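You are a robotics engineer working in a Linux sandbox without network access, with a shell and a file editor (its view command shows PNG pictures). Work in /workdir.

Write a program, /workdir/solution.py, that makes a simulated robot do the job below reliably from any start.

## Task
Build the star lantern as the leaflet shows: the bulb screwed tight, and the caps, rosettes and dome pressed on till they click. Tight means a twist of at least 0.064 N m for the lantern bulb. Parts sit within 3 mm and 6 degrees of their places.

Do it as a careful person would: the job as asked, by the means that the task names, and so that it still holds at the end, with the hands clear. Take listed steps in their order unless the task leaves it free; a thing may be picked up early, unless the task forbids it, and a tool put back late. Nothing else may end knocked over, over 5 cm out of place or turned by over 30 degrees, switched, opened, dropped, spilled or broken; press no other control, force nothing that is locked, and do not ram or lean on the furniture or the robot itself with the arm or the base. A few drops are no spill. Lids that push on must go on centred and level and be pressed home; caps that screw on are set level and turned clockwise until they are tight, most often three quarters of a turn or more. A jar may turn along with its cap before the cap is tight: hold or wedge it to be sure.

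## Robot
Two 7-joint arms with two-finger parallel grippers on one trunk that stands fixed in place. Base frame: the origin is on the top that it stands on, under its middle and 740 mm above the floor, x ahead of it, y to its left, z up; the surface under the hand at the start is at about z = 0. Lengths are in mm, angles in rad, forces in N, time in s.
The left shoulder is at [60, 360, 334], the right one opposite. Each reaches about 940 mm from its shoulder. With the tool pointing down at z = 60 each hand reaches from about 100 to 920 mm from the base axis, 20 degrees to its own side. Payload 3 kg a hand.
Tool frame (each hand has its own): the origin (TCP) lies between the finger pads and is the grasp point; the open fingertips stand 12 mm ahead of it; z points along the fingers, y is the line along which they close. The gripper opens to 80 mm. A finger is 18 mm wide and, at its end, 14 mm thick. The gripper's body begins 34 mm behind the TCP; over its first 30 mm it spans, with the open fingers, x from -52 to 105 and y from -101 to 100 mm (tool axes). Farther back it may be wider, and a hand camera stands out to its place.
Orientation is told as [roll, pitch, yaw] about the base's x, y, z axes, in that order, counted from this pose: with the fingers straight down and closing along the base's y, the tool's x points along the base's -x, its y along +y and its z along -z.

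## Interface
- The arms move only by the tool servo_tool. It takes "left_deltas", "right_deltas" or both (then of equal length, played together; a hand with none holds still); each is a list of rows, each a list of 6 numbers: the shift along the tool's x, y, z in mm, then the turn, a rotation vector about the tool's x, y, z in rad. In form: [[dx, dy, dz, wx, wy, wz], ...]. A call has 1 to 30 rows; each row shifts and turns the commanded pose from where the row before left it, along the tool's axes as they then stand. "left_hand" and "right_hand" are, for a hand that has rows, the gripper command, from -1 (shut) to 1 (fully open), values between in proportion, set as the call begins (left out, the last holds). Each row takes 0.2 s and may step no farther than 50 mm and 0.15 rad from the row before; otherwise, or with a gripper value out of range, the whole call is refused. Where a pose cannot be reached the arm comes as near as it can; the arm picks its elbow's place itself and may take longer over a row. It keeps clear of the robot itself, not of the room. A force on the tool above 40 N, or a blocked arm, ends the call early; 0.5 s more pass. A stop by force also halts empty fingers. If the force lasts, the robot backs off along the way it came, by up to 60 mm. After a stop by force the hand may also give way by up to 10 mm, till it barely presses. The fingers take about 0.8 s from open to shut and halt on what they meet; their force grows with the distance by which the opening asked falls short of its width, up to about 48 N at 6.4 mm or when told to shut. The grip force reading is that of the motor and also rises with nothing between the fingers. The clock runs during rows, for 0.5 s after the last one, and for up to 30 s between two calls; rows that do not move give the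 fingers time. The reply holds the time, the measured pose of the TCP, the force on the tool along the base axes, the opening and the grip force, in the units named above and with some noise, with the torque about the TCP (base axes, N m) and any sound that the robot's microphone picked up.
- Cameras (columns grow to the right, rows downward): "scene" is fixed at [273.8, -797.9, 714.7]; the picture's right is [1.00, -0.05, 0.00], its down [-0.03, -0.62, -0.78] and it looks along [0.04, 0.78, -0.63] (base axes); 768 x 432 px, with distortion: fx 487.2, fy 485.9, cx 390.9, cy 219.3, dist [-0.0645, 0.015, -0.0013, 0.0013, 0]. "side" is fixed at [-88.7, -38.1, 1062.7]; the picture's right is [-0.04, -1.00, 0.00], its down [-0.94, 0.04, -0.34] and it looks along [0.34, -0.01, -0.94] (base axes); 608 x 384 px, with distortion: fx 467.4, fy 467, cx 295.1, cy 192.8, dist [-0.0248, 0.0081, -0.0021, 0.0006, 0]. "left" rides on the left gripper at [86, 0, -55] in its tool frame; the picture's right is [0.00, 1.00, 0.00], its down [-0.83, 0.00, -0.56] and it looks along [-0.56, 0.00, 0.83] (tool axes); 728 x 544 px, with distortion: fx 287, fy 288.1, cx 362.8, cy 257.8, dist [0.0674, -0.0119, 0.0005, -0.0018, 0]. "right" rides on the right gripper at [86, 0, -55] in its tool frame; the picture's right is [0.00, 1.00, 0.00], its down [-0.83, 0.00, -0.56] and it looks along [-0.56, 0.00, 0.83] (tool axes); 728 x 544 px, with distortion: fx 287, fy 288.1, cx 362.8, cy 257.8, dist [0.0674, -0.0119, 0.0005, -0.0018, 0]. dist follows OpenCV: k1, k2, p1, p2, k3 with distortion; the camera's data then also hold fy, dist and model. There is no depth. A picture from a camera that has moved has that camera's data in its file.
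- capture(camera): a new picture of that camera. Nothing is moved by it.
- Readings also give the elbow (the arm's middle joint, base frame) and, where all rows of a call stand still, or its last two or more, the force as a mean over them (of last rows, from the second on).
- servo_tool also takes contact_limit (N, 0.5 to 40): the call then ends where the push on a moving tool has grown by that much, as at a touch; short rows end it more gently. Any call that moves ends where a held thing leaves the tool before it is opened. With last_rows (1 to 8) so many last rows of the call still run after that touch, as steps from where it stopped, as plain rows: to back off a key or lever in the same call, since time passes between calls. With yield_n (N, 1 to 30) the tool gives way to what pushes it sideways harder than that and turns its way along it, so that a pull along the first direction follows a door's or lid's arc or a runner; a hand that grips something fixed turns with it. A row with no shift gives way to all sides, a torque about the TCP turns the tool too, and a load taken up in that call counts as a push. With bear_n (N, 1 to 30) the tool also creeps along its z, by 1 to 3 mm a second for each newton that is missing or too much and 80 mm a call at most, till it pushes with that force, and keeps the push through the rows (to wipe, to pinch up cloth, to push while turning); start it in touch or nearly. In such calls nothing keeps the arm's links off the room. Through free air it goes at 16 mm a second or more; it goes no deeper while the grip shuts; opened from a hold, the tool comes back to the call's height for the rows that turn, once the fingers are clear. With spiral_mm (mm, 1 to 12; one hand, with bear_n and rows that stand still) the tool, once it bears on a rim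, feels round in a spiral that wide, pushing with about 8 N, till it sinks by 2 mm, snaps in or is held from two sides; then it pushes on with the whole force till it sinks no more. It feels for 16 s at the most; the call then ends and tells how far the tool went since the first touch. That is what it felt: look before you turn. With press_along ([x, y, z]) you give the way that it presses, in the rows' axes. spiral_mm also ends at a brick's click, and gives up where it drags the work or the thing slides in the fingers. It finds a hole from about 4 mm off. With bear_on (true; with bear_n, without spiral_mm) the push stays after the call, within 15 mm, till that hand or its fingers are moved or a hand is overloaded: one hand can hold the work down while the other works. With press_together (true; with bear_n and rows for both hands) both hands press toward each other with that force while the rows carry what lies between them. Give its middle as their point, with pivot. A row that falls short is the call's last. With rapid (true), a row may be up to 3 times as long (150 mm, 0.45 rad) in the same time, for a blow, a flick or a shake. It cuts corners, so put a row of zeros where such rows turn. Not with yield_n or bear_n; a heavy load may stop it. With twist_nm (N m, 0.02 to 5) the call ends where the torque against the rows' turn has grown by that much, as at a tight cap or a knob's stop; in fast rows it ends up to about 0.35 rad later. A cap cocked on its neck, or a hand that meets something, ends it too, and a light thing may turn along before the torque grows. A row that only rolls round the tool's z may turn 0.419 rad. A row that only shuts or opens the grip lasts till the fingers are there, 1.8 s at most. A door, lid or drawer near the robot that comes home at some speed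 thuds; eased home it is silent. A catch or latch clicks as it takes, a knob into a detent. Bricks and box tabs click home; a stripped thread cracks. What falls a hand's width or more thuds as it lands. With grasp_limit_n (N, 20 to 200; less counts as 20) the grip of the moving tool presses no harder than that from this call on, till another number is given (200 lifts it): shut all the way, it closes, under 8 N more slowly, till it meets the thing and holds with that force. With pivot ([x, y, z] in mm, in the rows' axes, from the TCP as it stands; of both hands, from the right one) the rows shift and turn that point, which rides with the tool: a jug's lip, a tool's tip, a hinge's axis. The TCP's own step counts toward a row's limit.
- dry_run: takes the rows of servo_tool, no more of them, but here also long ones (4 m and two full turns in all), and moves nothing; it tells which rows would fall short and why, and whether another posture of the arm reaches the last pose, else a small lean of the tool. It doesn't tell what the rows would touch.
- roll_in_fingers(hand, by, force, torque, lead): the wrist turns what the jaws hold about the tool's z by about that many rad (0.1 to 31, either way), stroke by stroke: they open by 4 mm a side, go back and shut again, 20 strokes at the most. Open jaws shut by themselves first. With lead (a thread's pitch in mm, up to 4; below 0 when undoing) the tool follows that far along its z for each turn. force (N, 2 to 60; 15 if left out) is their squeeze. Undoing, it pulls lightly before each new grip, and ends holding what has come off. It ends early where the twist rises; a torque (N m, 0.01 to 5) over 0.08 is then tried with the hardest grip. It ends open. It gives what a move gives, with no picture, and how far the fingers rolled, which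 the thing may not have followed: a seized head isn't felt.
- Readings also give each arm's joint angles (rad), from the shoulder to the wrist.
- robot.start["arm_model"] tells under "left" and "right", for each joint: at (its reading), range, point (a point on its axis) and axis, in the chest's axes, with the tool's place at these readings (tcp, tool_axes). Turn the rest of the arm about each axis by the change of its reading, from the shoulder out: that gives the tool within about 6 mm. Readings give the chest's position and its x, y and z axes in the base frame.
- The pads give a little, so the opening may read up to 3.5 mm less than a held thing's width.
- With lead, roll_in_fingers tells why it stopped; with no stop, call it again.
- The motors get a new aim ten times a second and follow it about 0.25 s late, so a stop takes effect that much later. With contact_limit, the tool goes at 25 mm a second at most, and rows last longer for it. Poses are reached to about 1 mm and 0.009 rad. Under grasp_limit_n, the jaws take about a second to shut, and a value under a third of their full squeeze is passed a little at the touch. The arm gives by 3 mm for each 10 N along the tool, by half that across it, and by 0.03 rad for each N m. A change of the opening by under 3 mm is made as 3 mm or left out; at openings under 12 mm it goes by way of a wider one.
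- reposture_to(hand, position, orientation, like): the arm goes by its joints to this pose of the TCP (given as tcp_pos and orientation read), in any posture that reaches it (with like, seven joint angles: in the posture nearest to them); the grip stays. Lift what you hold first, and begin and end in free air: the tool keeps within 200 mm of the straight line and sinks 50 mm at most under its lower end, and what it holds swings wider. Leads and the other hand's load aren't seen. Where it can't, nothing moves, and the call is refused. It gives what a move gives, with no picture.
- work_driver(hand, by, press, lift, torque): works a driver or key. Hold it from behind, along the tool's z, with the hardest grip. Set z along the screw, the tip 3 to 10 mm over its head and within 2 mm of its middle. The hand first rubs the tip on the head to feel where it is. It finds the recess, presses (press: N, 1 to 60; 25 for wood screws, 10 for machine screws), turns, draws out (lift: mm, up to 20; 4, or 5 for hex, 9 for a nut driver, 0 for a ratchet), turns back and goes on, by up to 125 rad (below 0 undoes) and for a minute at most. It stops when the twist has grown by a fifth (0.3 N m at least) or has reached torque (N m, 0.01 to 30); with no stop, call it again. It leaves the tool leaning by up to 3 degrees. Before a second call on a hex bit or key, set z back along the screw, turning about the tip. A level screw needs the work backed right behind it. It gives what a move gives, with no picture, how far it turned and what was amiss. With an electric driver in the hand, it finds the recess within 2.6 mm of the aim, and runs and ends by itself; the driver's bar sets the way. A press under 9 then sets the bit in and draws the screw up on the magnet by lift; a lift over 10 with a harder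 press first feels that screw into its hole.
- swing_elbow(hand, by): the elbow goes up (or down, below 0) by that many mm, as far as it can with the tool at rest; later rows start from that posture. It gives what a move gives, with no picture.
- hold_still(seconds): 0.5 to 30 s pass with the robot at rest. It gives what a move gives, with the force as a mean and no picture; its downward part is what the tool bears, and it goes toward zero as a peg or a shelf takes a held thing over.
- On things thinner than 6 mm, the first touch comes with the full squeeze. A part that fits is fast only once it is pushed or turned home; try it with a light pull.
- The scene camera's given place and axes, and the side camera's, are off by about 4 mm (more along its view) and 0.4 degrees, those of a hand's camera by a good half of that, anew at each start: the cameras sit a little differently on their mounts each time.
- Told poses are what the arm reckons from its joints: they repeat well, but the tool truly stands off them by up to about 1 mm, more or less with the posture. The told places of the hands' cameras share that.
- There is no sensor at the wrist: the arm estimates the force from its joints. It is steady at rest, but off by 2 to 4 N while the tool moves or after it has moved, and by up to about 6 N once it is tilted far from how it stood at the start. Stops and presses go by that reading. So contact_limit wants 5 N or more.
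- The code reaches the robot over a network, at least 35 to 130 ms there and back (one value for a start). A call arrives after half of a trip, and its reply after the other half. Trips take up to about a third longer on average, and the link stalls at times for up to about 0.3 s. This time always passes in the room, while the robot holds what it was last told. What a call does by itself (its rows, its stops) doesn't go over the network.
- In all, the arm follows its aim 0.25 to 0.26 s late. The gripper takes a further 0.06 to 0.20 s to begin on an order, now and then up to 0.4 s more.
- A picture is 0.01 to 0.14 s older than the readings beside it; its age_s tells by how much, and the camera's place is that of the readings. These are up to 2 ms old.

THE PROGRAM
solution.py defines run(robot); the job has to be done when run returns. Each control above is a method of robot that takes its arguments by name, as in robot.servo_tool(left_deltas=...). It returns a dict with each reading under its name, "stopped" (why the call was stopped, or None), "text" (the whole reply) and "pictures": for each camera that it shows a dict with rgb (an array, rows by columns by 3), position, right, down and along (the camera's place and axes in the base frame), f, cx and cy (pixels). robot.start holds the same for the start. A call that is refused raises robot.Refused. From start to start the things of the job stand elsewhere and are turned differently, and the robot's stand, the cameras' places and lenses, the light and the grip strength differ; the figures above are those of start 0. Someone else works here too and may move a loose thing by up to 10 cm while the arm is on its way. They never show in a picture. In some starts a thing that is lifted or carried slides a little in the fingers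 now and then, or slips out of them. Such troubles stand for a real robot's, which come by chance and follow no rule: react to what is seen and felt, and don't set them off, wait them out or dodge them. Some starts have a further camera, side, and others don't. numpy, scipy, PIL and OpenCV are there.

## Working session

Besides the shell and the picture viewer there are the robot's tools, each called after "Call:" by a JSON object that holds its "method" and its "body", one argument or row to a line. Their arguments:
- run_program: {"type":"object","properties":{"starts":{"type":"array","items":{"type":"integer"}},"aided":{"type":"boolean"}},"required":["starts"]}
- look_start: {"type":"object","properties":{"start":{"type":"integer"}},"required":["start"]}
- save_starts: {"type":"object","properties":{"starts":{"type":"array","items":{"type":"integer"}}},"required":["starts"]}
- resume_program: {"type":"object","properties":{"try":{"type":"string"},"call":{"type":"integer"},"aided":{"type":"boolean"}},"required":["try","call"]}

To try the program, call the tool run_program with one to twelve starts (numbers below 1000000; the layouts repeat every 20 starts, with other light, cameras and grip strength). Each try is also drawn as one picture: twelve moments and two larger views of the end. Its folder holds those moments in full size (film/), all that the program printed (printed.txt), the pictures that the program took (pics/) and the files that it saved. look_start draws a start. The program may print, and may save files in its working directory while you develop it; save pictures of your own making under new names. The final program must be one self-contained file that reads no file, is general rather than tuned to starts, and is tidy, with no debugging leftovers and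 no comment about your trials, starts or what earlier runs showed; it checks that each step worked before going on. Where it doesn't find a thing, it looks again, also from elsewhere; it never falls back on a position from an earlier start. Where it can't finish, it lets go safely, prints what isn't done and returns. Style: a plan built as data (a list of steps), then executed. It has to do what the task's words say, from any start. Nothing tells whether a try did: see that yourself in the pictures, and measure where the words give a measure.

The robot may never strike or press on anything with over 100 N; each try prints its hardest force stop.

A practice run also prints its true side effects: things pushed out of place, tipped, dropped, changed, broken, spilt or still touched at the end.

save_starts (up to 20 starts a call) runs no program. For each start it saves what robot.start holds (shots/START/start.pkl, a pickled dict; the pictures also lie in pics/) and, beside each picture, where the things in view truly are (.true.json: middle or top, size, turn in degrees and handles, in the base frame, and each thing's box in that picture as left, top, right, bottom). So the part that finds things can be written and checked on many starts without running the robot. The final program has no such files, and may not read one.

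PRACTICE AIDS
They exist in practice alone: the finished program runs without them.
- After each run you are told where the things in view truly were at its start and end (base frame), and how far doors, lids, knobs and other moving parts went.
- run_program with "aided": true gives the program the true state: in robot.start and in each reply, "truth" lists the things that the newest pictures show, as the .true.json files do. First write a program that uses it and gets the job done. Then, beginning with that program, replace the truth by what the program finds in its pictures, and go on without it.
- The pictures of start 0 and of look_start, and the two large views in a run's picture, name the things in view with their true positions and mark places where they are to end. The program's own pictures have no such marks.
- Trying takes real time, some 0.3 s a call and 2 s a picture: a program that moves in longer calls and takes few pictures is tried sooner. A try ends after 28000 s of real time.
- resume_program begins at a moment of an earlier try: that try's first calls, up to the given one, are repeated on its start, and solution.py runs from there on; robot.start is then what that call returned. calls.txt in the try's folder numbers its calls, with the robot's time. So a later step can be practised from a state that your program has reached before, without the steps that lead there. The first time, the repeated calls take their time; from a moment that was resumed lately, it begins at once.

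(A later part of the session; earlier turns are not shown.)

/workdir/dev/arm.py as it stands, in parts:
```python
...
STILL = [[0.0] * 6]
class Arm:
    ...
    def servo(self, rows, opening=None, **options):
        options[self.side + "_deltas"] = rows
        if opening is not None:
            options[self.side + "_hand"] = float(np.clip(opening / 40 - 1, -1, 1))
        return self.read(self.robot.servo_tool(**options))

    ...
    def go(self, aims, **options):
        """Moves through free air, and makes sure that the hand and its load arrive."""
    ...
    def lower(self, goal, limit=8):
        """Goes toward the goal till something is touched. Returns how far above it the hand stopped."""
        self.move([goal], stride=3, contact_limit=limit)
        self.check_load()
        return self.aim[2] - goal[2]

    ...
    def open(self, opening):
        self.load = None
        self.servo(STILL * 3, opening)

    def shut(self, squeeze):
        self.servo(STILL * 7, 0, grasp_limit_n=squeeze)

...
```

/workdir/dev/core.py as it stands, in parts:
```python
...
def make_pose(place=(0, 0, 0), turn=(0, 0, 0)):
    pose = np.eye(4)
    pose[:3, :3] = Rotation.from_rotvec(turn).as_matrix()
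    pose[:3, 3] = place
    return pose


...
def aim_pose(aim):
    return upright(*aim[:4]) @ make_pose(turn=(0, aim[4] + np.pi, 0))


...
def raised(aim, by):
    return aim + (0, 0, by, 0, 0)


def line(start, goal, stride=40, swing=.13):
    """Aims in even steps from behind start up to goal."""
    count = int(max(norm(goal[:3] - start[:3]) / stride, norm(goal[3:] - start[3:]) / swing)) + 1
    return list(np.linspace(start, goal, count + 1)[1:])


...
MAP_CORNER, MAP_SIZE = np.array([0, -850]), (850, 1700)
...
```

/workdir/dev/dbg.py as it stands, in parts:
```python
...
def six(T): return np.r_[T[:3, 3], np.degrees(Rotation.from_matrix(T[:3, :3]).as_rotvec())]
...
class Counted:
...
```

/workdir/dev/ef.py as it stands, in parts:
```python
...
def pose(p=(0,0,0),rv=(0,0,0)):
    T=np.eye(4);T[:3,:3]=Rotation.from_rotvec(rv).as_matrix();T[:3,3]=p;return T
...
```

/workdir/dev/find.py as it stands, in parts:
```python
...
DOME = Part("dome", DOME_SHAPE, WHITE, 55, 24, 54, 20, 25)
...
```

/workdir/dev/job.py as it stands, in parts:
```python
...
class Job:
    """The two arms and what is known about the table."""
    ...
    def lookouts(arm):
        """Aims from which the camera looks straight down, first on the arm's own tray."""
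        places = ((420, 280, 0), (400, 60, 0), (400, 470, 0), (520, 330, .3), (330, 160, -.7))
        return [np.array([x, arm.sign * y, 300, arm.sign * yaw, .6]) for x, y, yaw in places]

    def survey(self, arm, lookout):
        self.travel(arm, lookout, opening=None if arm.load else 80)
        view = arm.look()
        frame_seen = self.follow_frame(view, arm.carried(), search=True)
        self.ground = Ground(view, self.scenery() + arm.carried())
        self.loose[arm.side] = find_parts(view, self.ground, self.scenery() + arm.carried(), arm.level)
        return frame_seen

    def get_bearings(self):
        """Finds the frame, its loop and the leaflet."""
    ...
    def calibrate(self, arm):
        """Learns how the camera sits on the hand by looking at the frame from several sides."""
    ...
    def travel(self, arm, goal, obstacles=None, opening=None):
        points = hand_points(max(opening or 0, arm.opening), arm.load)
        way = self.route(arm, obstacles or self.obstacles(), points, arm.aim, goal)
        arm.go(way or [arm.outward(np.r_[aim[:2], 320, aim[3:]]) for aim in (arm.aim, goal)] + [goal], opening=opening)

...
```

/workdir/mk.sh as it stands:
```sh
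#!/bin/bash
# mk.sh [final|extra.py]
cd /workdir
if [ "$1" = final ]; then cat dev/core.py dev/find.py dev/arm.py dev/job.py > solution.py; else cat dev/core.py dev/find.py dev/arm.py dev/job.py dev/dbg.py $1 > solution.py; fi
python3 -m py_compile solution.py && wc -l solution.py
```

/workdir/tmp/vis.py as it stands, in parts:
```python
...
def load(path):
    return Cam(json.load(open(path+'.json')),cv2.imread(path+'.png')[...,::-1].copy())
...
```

```bash
cd /workdir && head -90 runs/009_start1/log.txt | cut -c1-260; grep -n "can't be gripped" -B14 runs/009_start1/log.txt | cut -c1-200 | grep -v "^[0-9]*-\. "
```

```text
. #0 0.0 r [425.3 -501.8 279.6 0. -0.] w79.9 g0.0 F[0. 0. 0.] 
. #0 0.0 l [555.3 0.1 285.4 0. -0.] w79.9 g0.1 F[0. 0.1 0.] 
. #1 1.2 r [424.9 -502.2 350.2 0. -0.] w79.9 g0.0 F[0. 1.1 0.6] 
. #2 2.4 l [555.2 -0.2 349.8 0. -0.] w79.9 g0.1 F[0.5 0.6 -1.9] 
. #3 6.3 l [340.6 570.7 331.9 0. -0.] w79.9 g0.1 F[0.5 0.4 0.3] 
. #4 8.4 r [420.5 -280. 299.8 -0. 0.6] w79.9 g0.0 F[-1.3 -0.6 2.7] 
. #6 10.9 r [340.1 -570.5 329.4 0. -0.] w79.9 g0.1 F[0. 0.8 -0.2] 
. #7 13.1 l [419.5 279.5 299.9 -0.01 0.6] w79.9 g0.2 F[2.3 0.8 -0.3] 
. #9 15.5 l [338.7 570. 330.1 0. 0.] w79.9 g0.1 F[-0.8 -1. -0.7] 
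~ #9 fit_frame [321.84 -38.99 0.52 -0.12 0.05 1.17] d[-0.18 -0.98 0.52 -0.12 0.05 0.15] n740 s0.93
> carry_out bulb
> calibrate
> survey
. #10 18.6 r [420.4 -279.8 299.5 -0. 0.6] w79.9 g0.1 F[-1.9 0.4 1.6] 
~ #11 fit_frame [320.67 -36.32 -0.57 0. 0.16 1.03] d[-1.11 2.69 -1.08 0.12 0.11 -0.14] n769 s0.93
< survey True ros(409,-245) ros(340,-254) ros(418,-315) ros(344,-323) ros(352,-392) bul(421,-382) cap(275,-255) cap(228,-293) cap(279,-329) cap(236,-373) cap(288,-403) cpu1.1
. #13 22.4 r [380.5 -36.1 250.9 -0. 0.3] w79.9 g0.0 F[0.6 -0.7 0.6] 
. #16 24.5 r [351.1 -36.6 114.3 0. 0.] w79.9 g0.1 F[0.1 1.2 0.8] 
. #19 27.9 r [329.4 -7.5 115.3 1.3 0.] w79.9 g0.0 F[0.4 0.6 1.] 
. #22 31.4 r [294.6 -21.2 115.3 2.6 0.] w79.9 g0.1 F[0.2 1. 0.6] 
~ #23 calibrate [321.81 -35.9 -0.62 -0.02 -0.03 1.38] d[1.15 0.4 -0.05 -0.02 -0.19 0.36] n5205 s0.91
< calibrate [0.99 0.55 -1.2 -0.18 0.01 -0.33] level -0.62 cpu1.7
> survey
. #24 37.3 r [421.5 -280. 299.3 0.01 0.6] w79.9 g0.1 F[-1.4 -0.7 1.7] 
~ #25 fit_frame [320.99 -35.52 -0.49 0.09 0.02 1.4] d[-0.82 0.4 0.13 0.1 0.05 0.02] n764 s0.93
< survey True ros(411,-244) ros(341,-253) ros(420,-314) ros(346,-323) ros(355,-392) bul(424,-381) cap(277,-254) cap(230,-294) cap(280,-329) cap(238,-373) cap(290,-403) cpu1.1
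> choose_grasp bulb bulb
< choose_grasp [424.08 -381.37 29.38 -0.14 -0.] cpu0.1
> pick bulb
. #27 41.1 r [472.5 -388.2 104.4 -0.15 0.01] w35.6 g0.0 F[0.7 0.3 0.8] 
~ #28 look_again [423.45 -382. 3.93 0. 0. 99.85] d[-0.52 0.73 0.55 0. -0. 0.] n47 s0.96
. #29 43.2 r [423.7 -383.1 56.8 -0.14 -0.01] w35.6 g0.1 F[0.5 -0.3 0.] 
~ #30 look_again [423.45 -382. 3.83 0. 0. 99.85] d[0. -0. -0.09 0. 0. -0.] n102 s0.96
. #31 44.4 r [423.1 -382.5 56.8 -0.14 0.01] w35.6 g0.0 F[0. 0.2 -0.1] 
. #32 46.9 r [423.3 -380.9 30.1 -0.14 -0.01] w35.6 g0.0 F[0.2 1.2 0.2] 
. #33 49.7 r [423.3 -380.9 30. -0.14 -0.01] w24.1 g17.2 F[0.2 1.2 0.3] 
. #34 51.0 r [423.2 -380.2 57.8 -0.14 -0.01] w24.1 g17.0 F[-0.6 1.1 -0.3] 
> bring bulb
. #36 54.3 r [322.7 -35.4 72.7 0.96 -0.] w24.1 g17.6 F[0.3 0.8 0.8] 
< bring True cpu0.1
> insert bulb
~ #37 fit_frame [321.66 -35.75 -0.85 0.08 -0.02 1.4] d[0.67 -0.24 -0.36 -0.01 -0.04 -0.] n1421 s0.88
~ #37 see_load [322.63 -35.32 67.15 -0.01 0.02 55.18] d[-0.22 0.05 -0.55 0. 0.02 0.] n15 s0.94
. #38 55.5 r [321.2 -37. 68.8 0.97 -0.01] w24.1 g16.5 F[0.2 0.9 1.3] 
. #39 56.5 r [321.4 -35.6 68.5 0.97 -0.] w24.1 g17.3 F[0.3 0.5 1.8] 
. #40 58.9 r [321.2 -36.4 46.1 0.97 -0.] w24.1 g17.4 F[0.7 0.5 -7.3] stopped in row 9 (right hand): TOUCH
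> screw bulb
> height_on_seat bulb
~ #41 fit_frame [321.72 -34.97 -0.58 0.13 -0.05 1.56] d[0.07 0.78 0.27 0.05 -0.03 0.16] n1361 s0.86
< height_on_seat [-0.43 -1.18 6.01 0.22 0.38 161.94] cpu0.1
. #42 89.6 r [321.2 -36.2 70.3 2. -0.] w0.0 g24.6 F[0.3 0.9 0.6] fingers rolled: 3.107 | strokes: 3 | stopped: the grip shut on nothing
. #43 91.7 r [321.2 -36.1 70.3 2. -0.] w0.0 g24.8 F[0.3 1. 0.6] fingers rolled: 0.0 | strokes: 0 | stopped: the jaws are shut, and hold nothing
. #44 93.7 r [321.2 -36.1 70.3 2. -0.] w0.0 g24.9 F[0.5 1. 0.6] fingers rolled: 0.0 | strokes: 0 | stopped: the jaws are shut, and hold nothing
. #45 95.8 r [321.2 -36.1 70.3 2. -0.] w0.0 g24.3 F[0.5 0.9 0.6] fingers rolled: 0.0 | strokes: 0 | stopped: the jaws are shut, and hold nothing
! SETBACK screw the bulb doesn't get tight
. #46 97.2 r [321.2 -36.2 70.2 2. -0.] w11.0 g0.0 F[0.4 0.9 0.3] 
. #47 98.9 r [321.3 -36.2 130.5 2. -0.01] w11.0 g0.0 F[0. 0.7 -0.9] 
> survey
. #48 103.5 r [420.5 -280.3 299.5 0. 0.61] w79.7 g0.0 F[-0.5 -0.9 2.4] 
~ #49 fit_frame [320.6 -34.58 0.01 0.14 -0. 1.55] d[-1.11 0.42 0.59 0.02 0.04 -0.02] n759 s0.92
< survey True ros(411,-244) ros(341,-253) ros(420,-313) ros(346,-323) ros(355,-392) cap(276,-254) cap(229,-293) cap(280,-329) cap(237,-373) cap(291,-403) cpu0.9
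> survey
. #50 106.8 r [400.5 -59.4 300.1 -0. 0.59] w79.7 g0.1 F[-2.3 -0.5 0.8] 
~ #51 fit_frame [321.54 -34.7 -0.55 0.15 0.03 1.49] d[0.94 -0.15 -0.56 0. 0.04 -0.05] n725 s0.94
< survey True dom(317,242) red(402,243) yel(254,382) blu(423,347) ora(239,276) pur(339,369) ros(411,-244) ros(342,-253) ros(420,-313) ros(347,-322) ros(355,-391) cap(277,-254) cap(231,-293) cap(281,-328) cap(238,-372) cap(291,-402) cpu1.1
> survey
. #52 111.3 r [400.6 -470. 298.9 -0. 0.6] w79.7 g0.1 F[-0.5 -0.6 2.5] 
~ #53 fit_frame [319.97 -33.99 -0.12 0.12 0.03 1.5] d[-1.55 0.76 0.43 -0.03 0. 0.01] n420 s0.86
< survey True ros(410,-244) ros(341,-253) ros(419,-313) ros(345,-322) ros(354,-392) cap(276,-254) cap(229,-294) cap(280,-329) cap(236,-373) cap(290,-404) cpu1.0
> survey
. #54 114.4 r [520. -328.9 299.5 -0.3 0.6] w79.7 g0.0 F[-1.6 -0.7 1.3] 
~ #55 fit_frame [320.95 -34.55 -0.42 0.16 -0.06 1.47] d[0.97 -0.59 -0.3 0.03 -0.1 -0.03] n646 s0.91
< survey True ros(411,-244) ros(341,-253) ros(420,-314) ros(346,-323) ros(355,-393) cap(277,-254) cap(230,-294) cap(281,-329) cap(238,-373) cap(291,-404) cpu1.0
> survey
. #56 118.2 r [329.1 -160.5 300.3 0.7 0.6] w79.7 g0.1 F[-1.3 -0.1 3.4] 
~ #57 fit_frame [320.69 -34.9 -0.23 0.13 -0.01 1.49] d[-0.27 -0.34 0.19 -0.02 0.05 0.02] n604 s0.94
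< survey True ros(411,-244) ros(341,-253) ros(419,-314) ros(346,-322) ros(355,-392) cap(276,-254) cap(230,-294) cap(280,-329) cap(238,-373) cap(290,-403) cpu0.9
. #58 120.2 r [329.2 -160.5 300.3 0.7 0.6] w79.7 g0.1 F[-1.2 -0.2 3.3] 
. #59 122.2 r [329.4 -160.6 360.7 0.7 0.6] w79.7 g0.0 F[-2.5 -0.1 2.7] 
> survey
. #60 124.6 r [420.2 -280.7 299.5 0. 0.6] w79.7 g0.0 F[-1.2 -0.7 3.1] 
~ #61 fit_frame [320.5 -34.58 -0.23 0.14 0.02 1.55] d[-0.19 0.32 0. 0. 0.03 0.06] n773 s0.94
< survey True ros(411,-244) ros(341,-253) ros(419,-313) ros(346,-323) ros(355,-392) cap(276,-254) cap(230,-294) cap(280,-329) cap(237,-373) cap(290,-403) cpu0.9
> survey
. #62 127.9 r [400.3 -58.7 299.7 0. 0.6] w79.7 g0.1 F[-1.1 -1. 2.3] 
~ #63 fit_frame [321.79 -34.8 -0.43 0.18 0.07 1.46] d[1.29 -0.26 -0.2 0.04 0.05 -0.09] n721 s0.95
< survey True dom(317,242) red(403,243) yel(255,382) blu(423,347) ora(239,276) pur(339,369) ros(412,-244) ros(342,-252) ros(420,-313) ros(347,-322) ros(355,-391) cap(277,-253) cap(231,-293) cap(282,-328) cap(238,-373) cap(291,-403) cpu1.1
> survey
. #64 132.4 r [399.4 -471.1 300.9 -0. 0.6] w79.7 g0.1 F[-1.9 -1.6 1.8] 
~ #65 fit_frame [319.92 -33.95 -0.18 0.15 0.05 1.53] d[-1.85 0.9 0.24 -0.03 -0.03 0.07] n412 s0.86
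```

```bash
cd /workdir && cat > dev/x3.py <<'E'
def run(robot):
    robot=Counted(robot); J=Job(robot); R=J.arms['right']; rng=np.random.default_rng(1)
    cmd=[R.pose.copy()]; aim=[R.aim.copy()]
    def to(goal,stride=45,settle=1,**o):
        aims=line(aim[0],np.array(goal,float),stride,.13); poses=[cmd[0]]+[aim_pose(a) for a in aims]
        rows=[[*s[:3,3].tolist(),*Rotation.from_matrix(s[:3,:3]).as_rotvec().tolist()] for s in (inv(a)@b for a,b in zip(poses,poses[1:]))]+STILL*settle
        for i in range(0,len(rows),30): r=R.servo(rows[i:i+30],**o)
        cmd[0]=poses[-1]; aim[0]=aims[-1]
        return six(R.pose@inv(make_pose(turn=Rotation.from_matrix(cmd[0][:3,:3]).as_rotvec())))-np.r_[cmd[0][:3,3],0,0,0]
    to([*R.aim[:2],350,0,0]); E=[]
    for k in range(24):
        g=np.array([rng.uniform(330,400),rng.uniform(-420,-200),130,rng.uniform(-1,2),0])
        e=[to(g)]; e.append(to(g,settle=3)); e.append(to(raised(g,-3))); e.append(to(raised(g,-10),stride=3,contact_limit=8)); e.append(to(raised(g,-30),stride=3,contact_limit=8))
        E.append(e)
        to([380,-300,220,0,.3])
    pickle.dump(np.array(E),open('E.pkl','wb'))
    to([380,-300,350,0,0])
    J.get_bearings(); L=J.arms['left']; J.calibrate(L); J.survey(L,J.lookouts(L)[0])
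    d=[T for p,T in J.loose['left'] if p is DOME][0]
    J.travel(L,np.array([*d[:2,3],90,0,0])); L.shut(20); L.lower(np.array([*d[:2,3],55,0,0]),6); print('dome top',L.aim[2]-12-L.level); L.go([raised(L.aim,20)])
    rim=np.argwhere(J.ground.heights>10)[:,::-1]+MAP_CORNER; c=rim.mean(0); p=rim[np.abs(rim[:,1]-c[1])<1]; p=p[p[:,0]>c[0]]; print(p.min(0),p.max(0)); p=p.mean(0)
    for dx in (0,-18,-24,30):
        J.travel(L,np.array([p[0]+dx,p[1],45,0,0])); L.lower(np.array([p[0]+dx,p[1],8,0,0]),6); print('at',dx,L.aim[2]-12-L.level); L.go([raised(L.aim,20)])
E
./mk.sh dev/x3.py
```

```text
1160 solution.py
```

Call:
{"method": "run_program", "body": {
  "starts": [1]
}}

```text
start 1: the program ran to its end; ended at 334 s after 187 calls; force stops 1, the hardest at 40 N; side effects: none; picture: runs/010_start1/film.png
truly, at the start (base frame, mm): lantern frame middle [331.0, -36.0, 22.0], turned -89.0 degrees; red star point middle [403.0, 227.0, 14.0], turned -91.0 degrees; yellow star point middle [253.0, 369.0, 14.0], turned -109.0 degrees; blue star point middle [422.0, 330.0, 14.0], turned -96.0 degrees; orange star point middle [242.0, 260.0, 14.0], turned -87.0 degrees; purple star point middle [337.0, 352.0, 14.0], turned -106.0 degrees; brass cap middle [277.0, -254.0, 13.0], turned -85.0 degrees; brass cap middle [230.0, -294.0, 13.0], turned -85.0 degrees; brass cap middle [281.0, -329.0, 13.0], turned -85.0 degrees; brass cap middle [238.0, -373.0, 13.0], turned -85.0 degrees; brass cap middle [291.0, -404.0, 13.0], turned -85.0 degrees; green rosette middle [411.0, -245.0, 14.0], turned -85.0 degrees; green rosette middle [420.0, -314.0, 14.0], turned -68.0 degrees; green rosette middle [342.0, -253.0, 14.0], turned -51.0 degrees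; green rosette middle [346.0, -323.0, 14.0], turned -34.0 degrees; green rosette middle [355.0, -393.0, 14.0], turned -17.0 degrees
truly, at the end (base frame, mm): lantern frame middle [270.0, -34.0, 22.0], turned -89.0 degrees; red star point middle [403.0, 227.0, 14.0], turned -91.0 degrees; yellow star point middle [254.0, 369.0, 14.0], turned -109.0 degrees; blue star point middle [422.0, 330.0, 14.0], turned -96.0 degrees; orange star point middle [242.0, 260.0, 14.0], turned -87.0 degrees; purple star point middle [338.0, 352.0, 14.0], turned -106.0 degrees; brass cap middle [277.0, -254.0, 13.0], turned -85.0 degrees; brass cap middle [230.0, -294.0, 13.0], turned -85.0 degrees; brass cap middle [281.0, -329.0, 13.0], turned -85.0 degrees; brass cap middle [238.0, -373.0, 13.0], turned -85.0 degrees; brass cap middle [291.0, -404.0, 13.0], turned -85.0 degrees; green rosette middle [411.0, -245.0, 14.0], turned -85.0 degrees; green rosette middle [420.0, -314.0, 14.0], turned -68.0 degrees; green rosette middle [342.0, -253.0, 14.0], turned -51.0 degrees; green rosette middle [346.0, -323.0, 14.0], turned -34.0 degrees; green rosette middle [355.0, -393.0, 14.0], turned -17.0 degrees
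dome top 57.53448817107662
[464 302] [474 303]
at 0 12.434488171076623
at -18 2.6344881710766224
at -24 2.734488171076624
at 30 -1.1655118289233768
```

```bash
cd /workdir && python3 - <<'E'
import pickle,numpy as np,glob
np.set_printoptions(precision=2,suppress=True,linewidth=150)
E=pickle.load(open(sorted(glob.glob('runs/*/E.pkl'))[-1],'rb'))
print('mean\n',E.mean(0)); print('std\n',E.std(0))
for i in range(4): print('corr',i,i+1,[round(np.corrcoef(E[:,i,k],E[:,i+1,k])[0,1],2) for k in range(6)], 'diff std',(E[:,i+1]-E[:,i]).std(0))
for e in E[:12]: print(e[:,:2].ravel())
E
```

```text
mean
 [[-0.18 -0.31 -2.67 -0.02  0.02 -0.06]
 [-0.16 -0.3  -2.64 -0.03  0.04 -0.1 ]
 [-0.07 -0.3  -2.54 -0.02  0.04 -0.11]
 [-0.04 -0.26 -2.4  -0.02  0.04 -0.1 ]
 [ 0.06 -0.24 -2.68 -0.01  0.02 -0.1 ]]
std
 [[0.37 0.35 1.86 0.14 0.12 0.1 ]
 [0.35 0.29 1.87 0.14 0.11 0.11]
 [0.25 0.38 1.78 0.14 0.12 0.11]
 [0.27 0.22 1.78 0.15 0.12 0.11]
 [0.24 0.21 1.81 0.14 0.13 0.11]]
corr 0 1 [np.float64(0.96), np.float64(0.95), np.float64(1.0), np.float64(0.94), np.float64(0.92), np.float64(0.75)] diff std [0.11 0.12 0.11 0.05 0.05 0.07]
corr 1 2 [np.float64(0.57), np.float64(0.73), np.float64(0.99), np.float64(0.97), np.float64(0.95), np.float64(0.97)] diff std [0.29 0.26 0.28 0.04 0.04 0.03]
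corr 2 3 [np.float64(0.54), np.float64(0.61), np.float64(0.98), np.float64(0.98), np.float64(0.98), np.float64(0.95)] diff std [0.25 0.3  0.35 0.03 0.02 0.03]
corr 3 4 [np.float64(0.04), np.float64(0.42), np.float64(0.98), np.float64(0.89), np.float64(0.78), np.float64(0.97)] diff std [0.36 0.24 0.37 0.07 0.08 0.03]
[-0.43 -0.2  -0.23 -0.2   0.17 -0.1   0.07 -0.2  -0.23 -0.  ]
[ 0.19 -0.4   0.09 -0.4   0.19 -0.5   0.09 -0.4   0.19 -0.4 ]
[ 0.16 -1.22  0.16 -1.12  0.06 -1.02 -0.04 -0.12  0.16 -0.22]
[-0.33 -0.37 -0.23 -0.27 -0.03 -0.37  0.27 -0.27 -0.13 -0.27]
[ 0.12 -0.75  0.12 -0.75  0.32 -0.95 -0.08 -0.55  0.42 -0.25]
[-0.14  0.01 -0.14 -0.09 -0.14 -0.09  0.06 -0.29  0.06 -0.29]
[ 0.56 -0.71  0.46 -0.51  0.46 -0.41  0.36 -0.61  0.36  0.19]
[-0.13  0.16 -0.03  0.06 -0.13 -0.24 -0.03 -0.14 -0.23 -0.44]
[ 0.28 -0.35  0.18 -0.35  0.08 -0.25  0.18 -0.15  0.18 -0.05]
[-0.08 -0.04 -0.08 -0.14  0.12 -0.14  0.32 -0.44  0.02 -0.34]
[-0.82 -0.59 -0.82 -0.49  0.08 -1.19 -0.32 -0.59 -0.12 -0.89]
[-0.17 -0.06 -0.07 -0.16 -0.07 -0.26  0.03 -0.16 -0.07 -0.36]
```

```bash
cd /workdir && grep -n "stopped\|heard\|reach\|^~\|SETB" runs/010_start1/log.txt | cut -c1-280; python3 - <<'E'
import pickle,numpy as np,glob
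np.set_printoptions(precision=1,suppress=True,linewidth=150)
E=pickle.load(open(sorted(glob.glob('runs/*/E.pkl'))[-1],'rb')); print(E[:,:,2].T)
E
tail -32 runs/010_start1/log.txt | cut -c1-110
```

```text
156:~ #155 fit_frame [260.63 -37.43 0.72 -0.08 0.09 1.22] d[-1.4 -1.41 0.72 -0.07 0.1 0.2] n735 s0.91
160:~ #157 fit_frame [260.79 -37.16 0.5 -0.1 0.07 1.22] d[0.16 0.27 -0.22 -0.03 -0.02 0.] n739 s0.92
166:~ #169 calibrate [260.96 -35.71 1.57 -0.01 0.01 1.55] d[0.21 1.44 1.07 0.09 -0.07 0.33] n5294 s0.92
170:~ #171 fit_frame [263.17 -35.42 -0.33 0.18 0.01 1.46] d[2.21 0.23 -1.89 0.19 -0. -0.09] n731 s0.91
174:. #174 310.8 l [318.3 242.3 71.1 -0. -0.] w0.0 g0.0 F[0.3 0. -0.5] stopped in row 8 (left hand): the force on the tool passed its limit at 40 N (the readings are from after the stop); the commanded pose is now the measured one
177:. #177 316.1 l [468.7 302. 26. -0. 0.] w0.0 g0.3 F[-0.4 1.6 0.] stopped in row 9 (left hand): TOUCH
180:. #180 321.4 l [451.1 302.7 16.2 -0. 0.] w0.0 g0.1 F[0.6 1.2 0.5] stopped in row 12 (left hand): TOUCH
183:. #183 326.8 l [445.6 301.5 16.3 0. -0.] w0.0 g0.1 F[0.1 0.7 -1.2] stopped in row 13 (left hand): TOUCH
186:. #186 332.6 l [499.2 302.4 12.4 -0. -0.] w0.0 g0.0 F[0.4 0.6 0.5] stopped in row 13 (left hand): TOUCH
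[[ 0.5  0.2 -0.6 -0.7 -0.3 -0.6 -0.8 -1.4 -1.6 -1.8 -2.1 -2.8 -3.4 -3.2 -3.7 -3.9 -3.9 -4.4 -4.4 -4.6 -4.8 -5.2 -5.7 -4.9]
 [ 0.5  0.2 -0.4 -0.6 -0.4 -0.6 -0.9 -1.3 -1.6 -1.8 -2.  -2.7 -3.3 -3.1 -3.5 -3.8 -3.9 -4.3 -4.3 -4.7 -5.1 -5.2 -5.6 -4.9]
 [ 0.3  0.1 -0.1 -0.3 -0.4 -0.7 -0.9 -1.6 -1.6 -2.1 -1.6 -2.8 -2.5 -3.1 -3.6 -3.7 -3.6 -4.1 -4.6 -4.5 -4.7 -5.  -5.  -4.9]
 [ 0.6  0.3 -0.1 -0.2 -0.6 -0.3 -0.9 -1.4 -2.1 -1.3 -2.3 -1.9 -2.5 -2.8 -3.1 -3.6 -3.8 -3.7 -4.1 -4.4 -4.5 -4.8 -5.  -5.1]
 [ 0.1  0.   0.  -0.3 -0.5 -0.8 -1.4 -1.3 -1.2 -2.  -2.6 -2.6 -2.9 -3.5 -3.6 -3.9 -4.2 -4.5 -4.5 -4.8 -4.8 -4.9 -5.2 -4.8]]
~ #155 fit_frame [260.63 -37.43 0.72 -0.08 0.09 1.22] d[-1.4 -1.41 0.72 -0.07 0.1 0.2] n735 s0.91
> calibrate
> survey
. #156 279.8 l [420.7 279.7 299.9 0. 0.6] w79.9 g0.0 F[2. -0.4 -0.3] 
~ #157 fit_frame [260.79 -37.16 0.5 -0.1 0.07 1.22] d[0.16 0.27 -0.22 -0.03 -0.02 0.] n739 s0.92
< survey True dom(318,240) red(402,239) yel(257,382) blu(424,342) ora(240,272) pur(341,364) cpu0.5
. #159 283.3 l [321.1 -37.4 250. 0. 0.3] w79.9 g0.1 F[1.4 0.6 0.1] 
. #162 285.5 l [291.6 -36.9 115.2 0. -0.] w79.9 g0.1 F[-0.8 -0.5 0.1] 
. #165 289.1 l [268.7 -65.8 115.4 -1.3 0.] w79.9 g0.1 F[1. -0.1 -1.2] 
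. #168 292.4 l [234.9 -53.1 114.8 -2.6 0.] w79.9 g0.0 F[0. 2. -0.2] 
~ #169 calibrate [260.96 -35.71 1.57 -0.01 0.01 1.55] d[0.21 1.44 1.07 0.09 -0.07 0.33] n5294 s0.92
< calibrate [0.47 0.14 -1.6 -0.13 0.32 -0.31] level 1.57 cpu1.0
> survey
. #170 298.2 l [419.5 280.9 299.4 0. 0.61] w79.9 g0.2 F[2.6 -1. -0.2] 
~ #171 fit_frame [263.17 -35.42 -0.33 0.18 0.01 1.46] d[2.21 0.23 -1.89 0.19 -0. -0.09] n731 s0.91
< survey True dom(319,242) red(403,241) yel(257,383) blu(424,344) ora(241,273) pur(341,366) cpu0.5
. #172 302.9 l [319.3 241.5 89.6 -0. -0.01] w79.9 g0.0 F[0.2 -0.1 -0.5] 
. #173 308.6 l [319.2 241.4 89.8 -0. -0.] w0.0 g0.0 F[0.3 0.4 -1.1] 
. #174 310.8 l [318.3 242.3 71.1 -0. -0.] w0.0 g0.0 F[0.3 0. -0.5] stopped in row 8 (left hand): the force on 
. #175 311.7 l [317.8 241.8 91.4 -0. -0.] w0.0 g0.2 F[-0.4 0. -1.6] 
. #176 313.7 l [470.2 303.3 44.8 0. -0.] w0.0 g0.0 F[-0.7 -0.3 -0.1] 
. #177 316.1 l [468.7 302. 26. -0. 0.] w0.0 g0.3 F[-0.4 1.6 0.] stopped in row 9 (left hand): TOUCH
. #178 317.0 l [468.7 302.7 45.6 -0. 0.] w0.0 g0.0 F[0.4 0.6 0.4] 
. #179 318.4 l [451.6 302.5 45.6 0. 0.] w0.0 g0.2 F[0.1 0.8 -0.2] 
. #180 321.4 l [451.1 302.7 16.2 -0. 0.] w0.0 g0.1 F[0.6 1.2 0.5] stopped in row 12 (left hand): TOUCH
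. #181 322.4 l [451.3 302.6 36.2 -0. -0.] w0.0 g0.1 F[0.3 0.7 -0.1] 
. #182 323.8 l [445.6 302.3 44.8 -0. -0.] w0.0 g0.1 F[0.5 -0.4 -0.3] 
. #183 326.8 l [445.6 301.5 16.3 0. -0.] w0.0 g0.1 F[0.1 0.7 -1.2] stopped in row 13 (left hand): TOUCH
. #184 327.8 l [445.6 302.2 35.7 0. -0.] w0.0 g0.1 F[-0.4 -0.4 -0.3] 
. #185 329.4 l [499.7 302.4 45.9 0. -0.] w0.0 g0.0 F[-0.6 0.1 -1.5] 
. #186 332.6 l [499.2 302.4 12.4 -0. -0.] w0.0 g0.0 F[0.4 0.6 0.5] stopped in row 13 (left hand): TOUCH
. #187 333.6 l [499. 302.4 32. -0. -0.] w0.0 g0.1 F[0.1 0.2 -0.4] 
```

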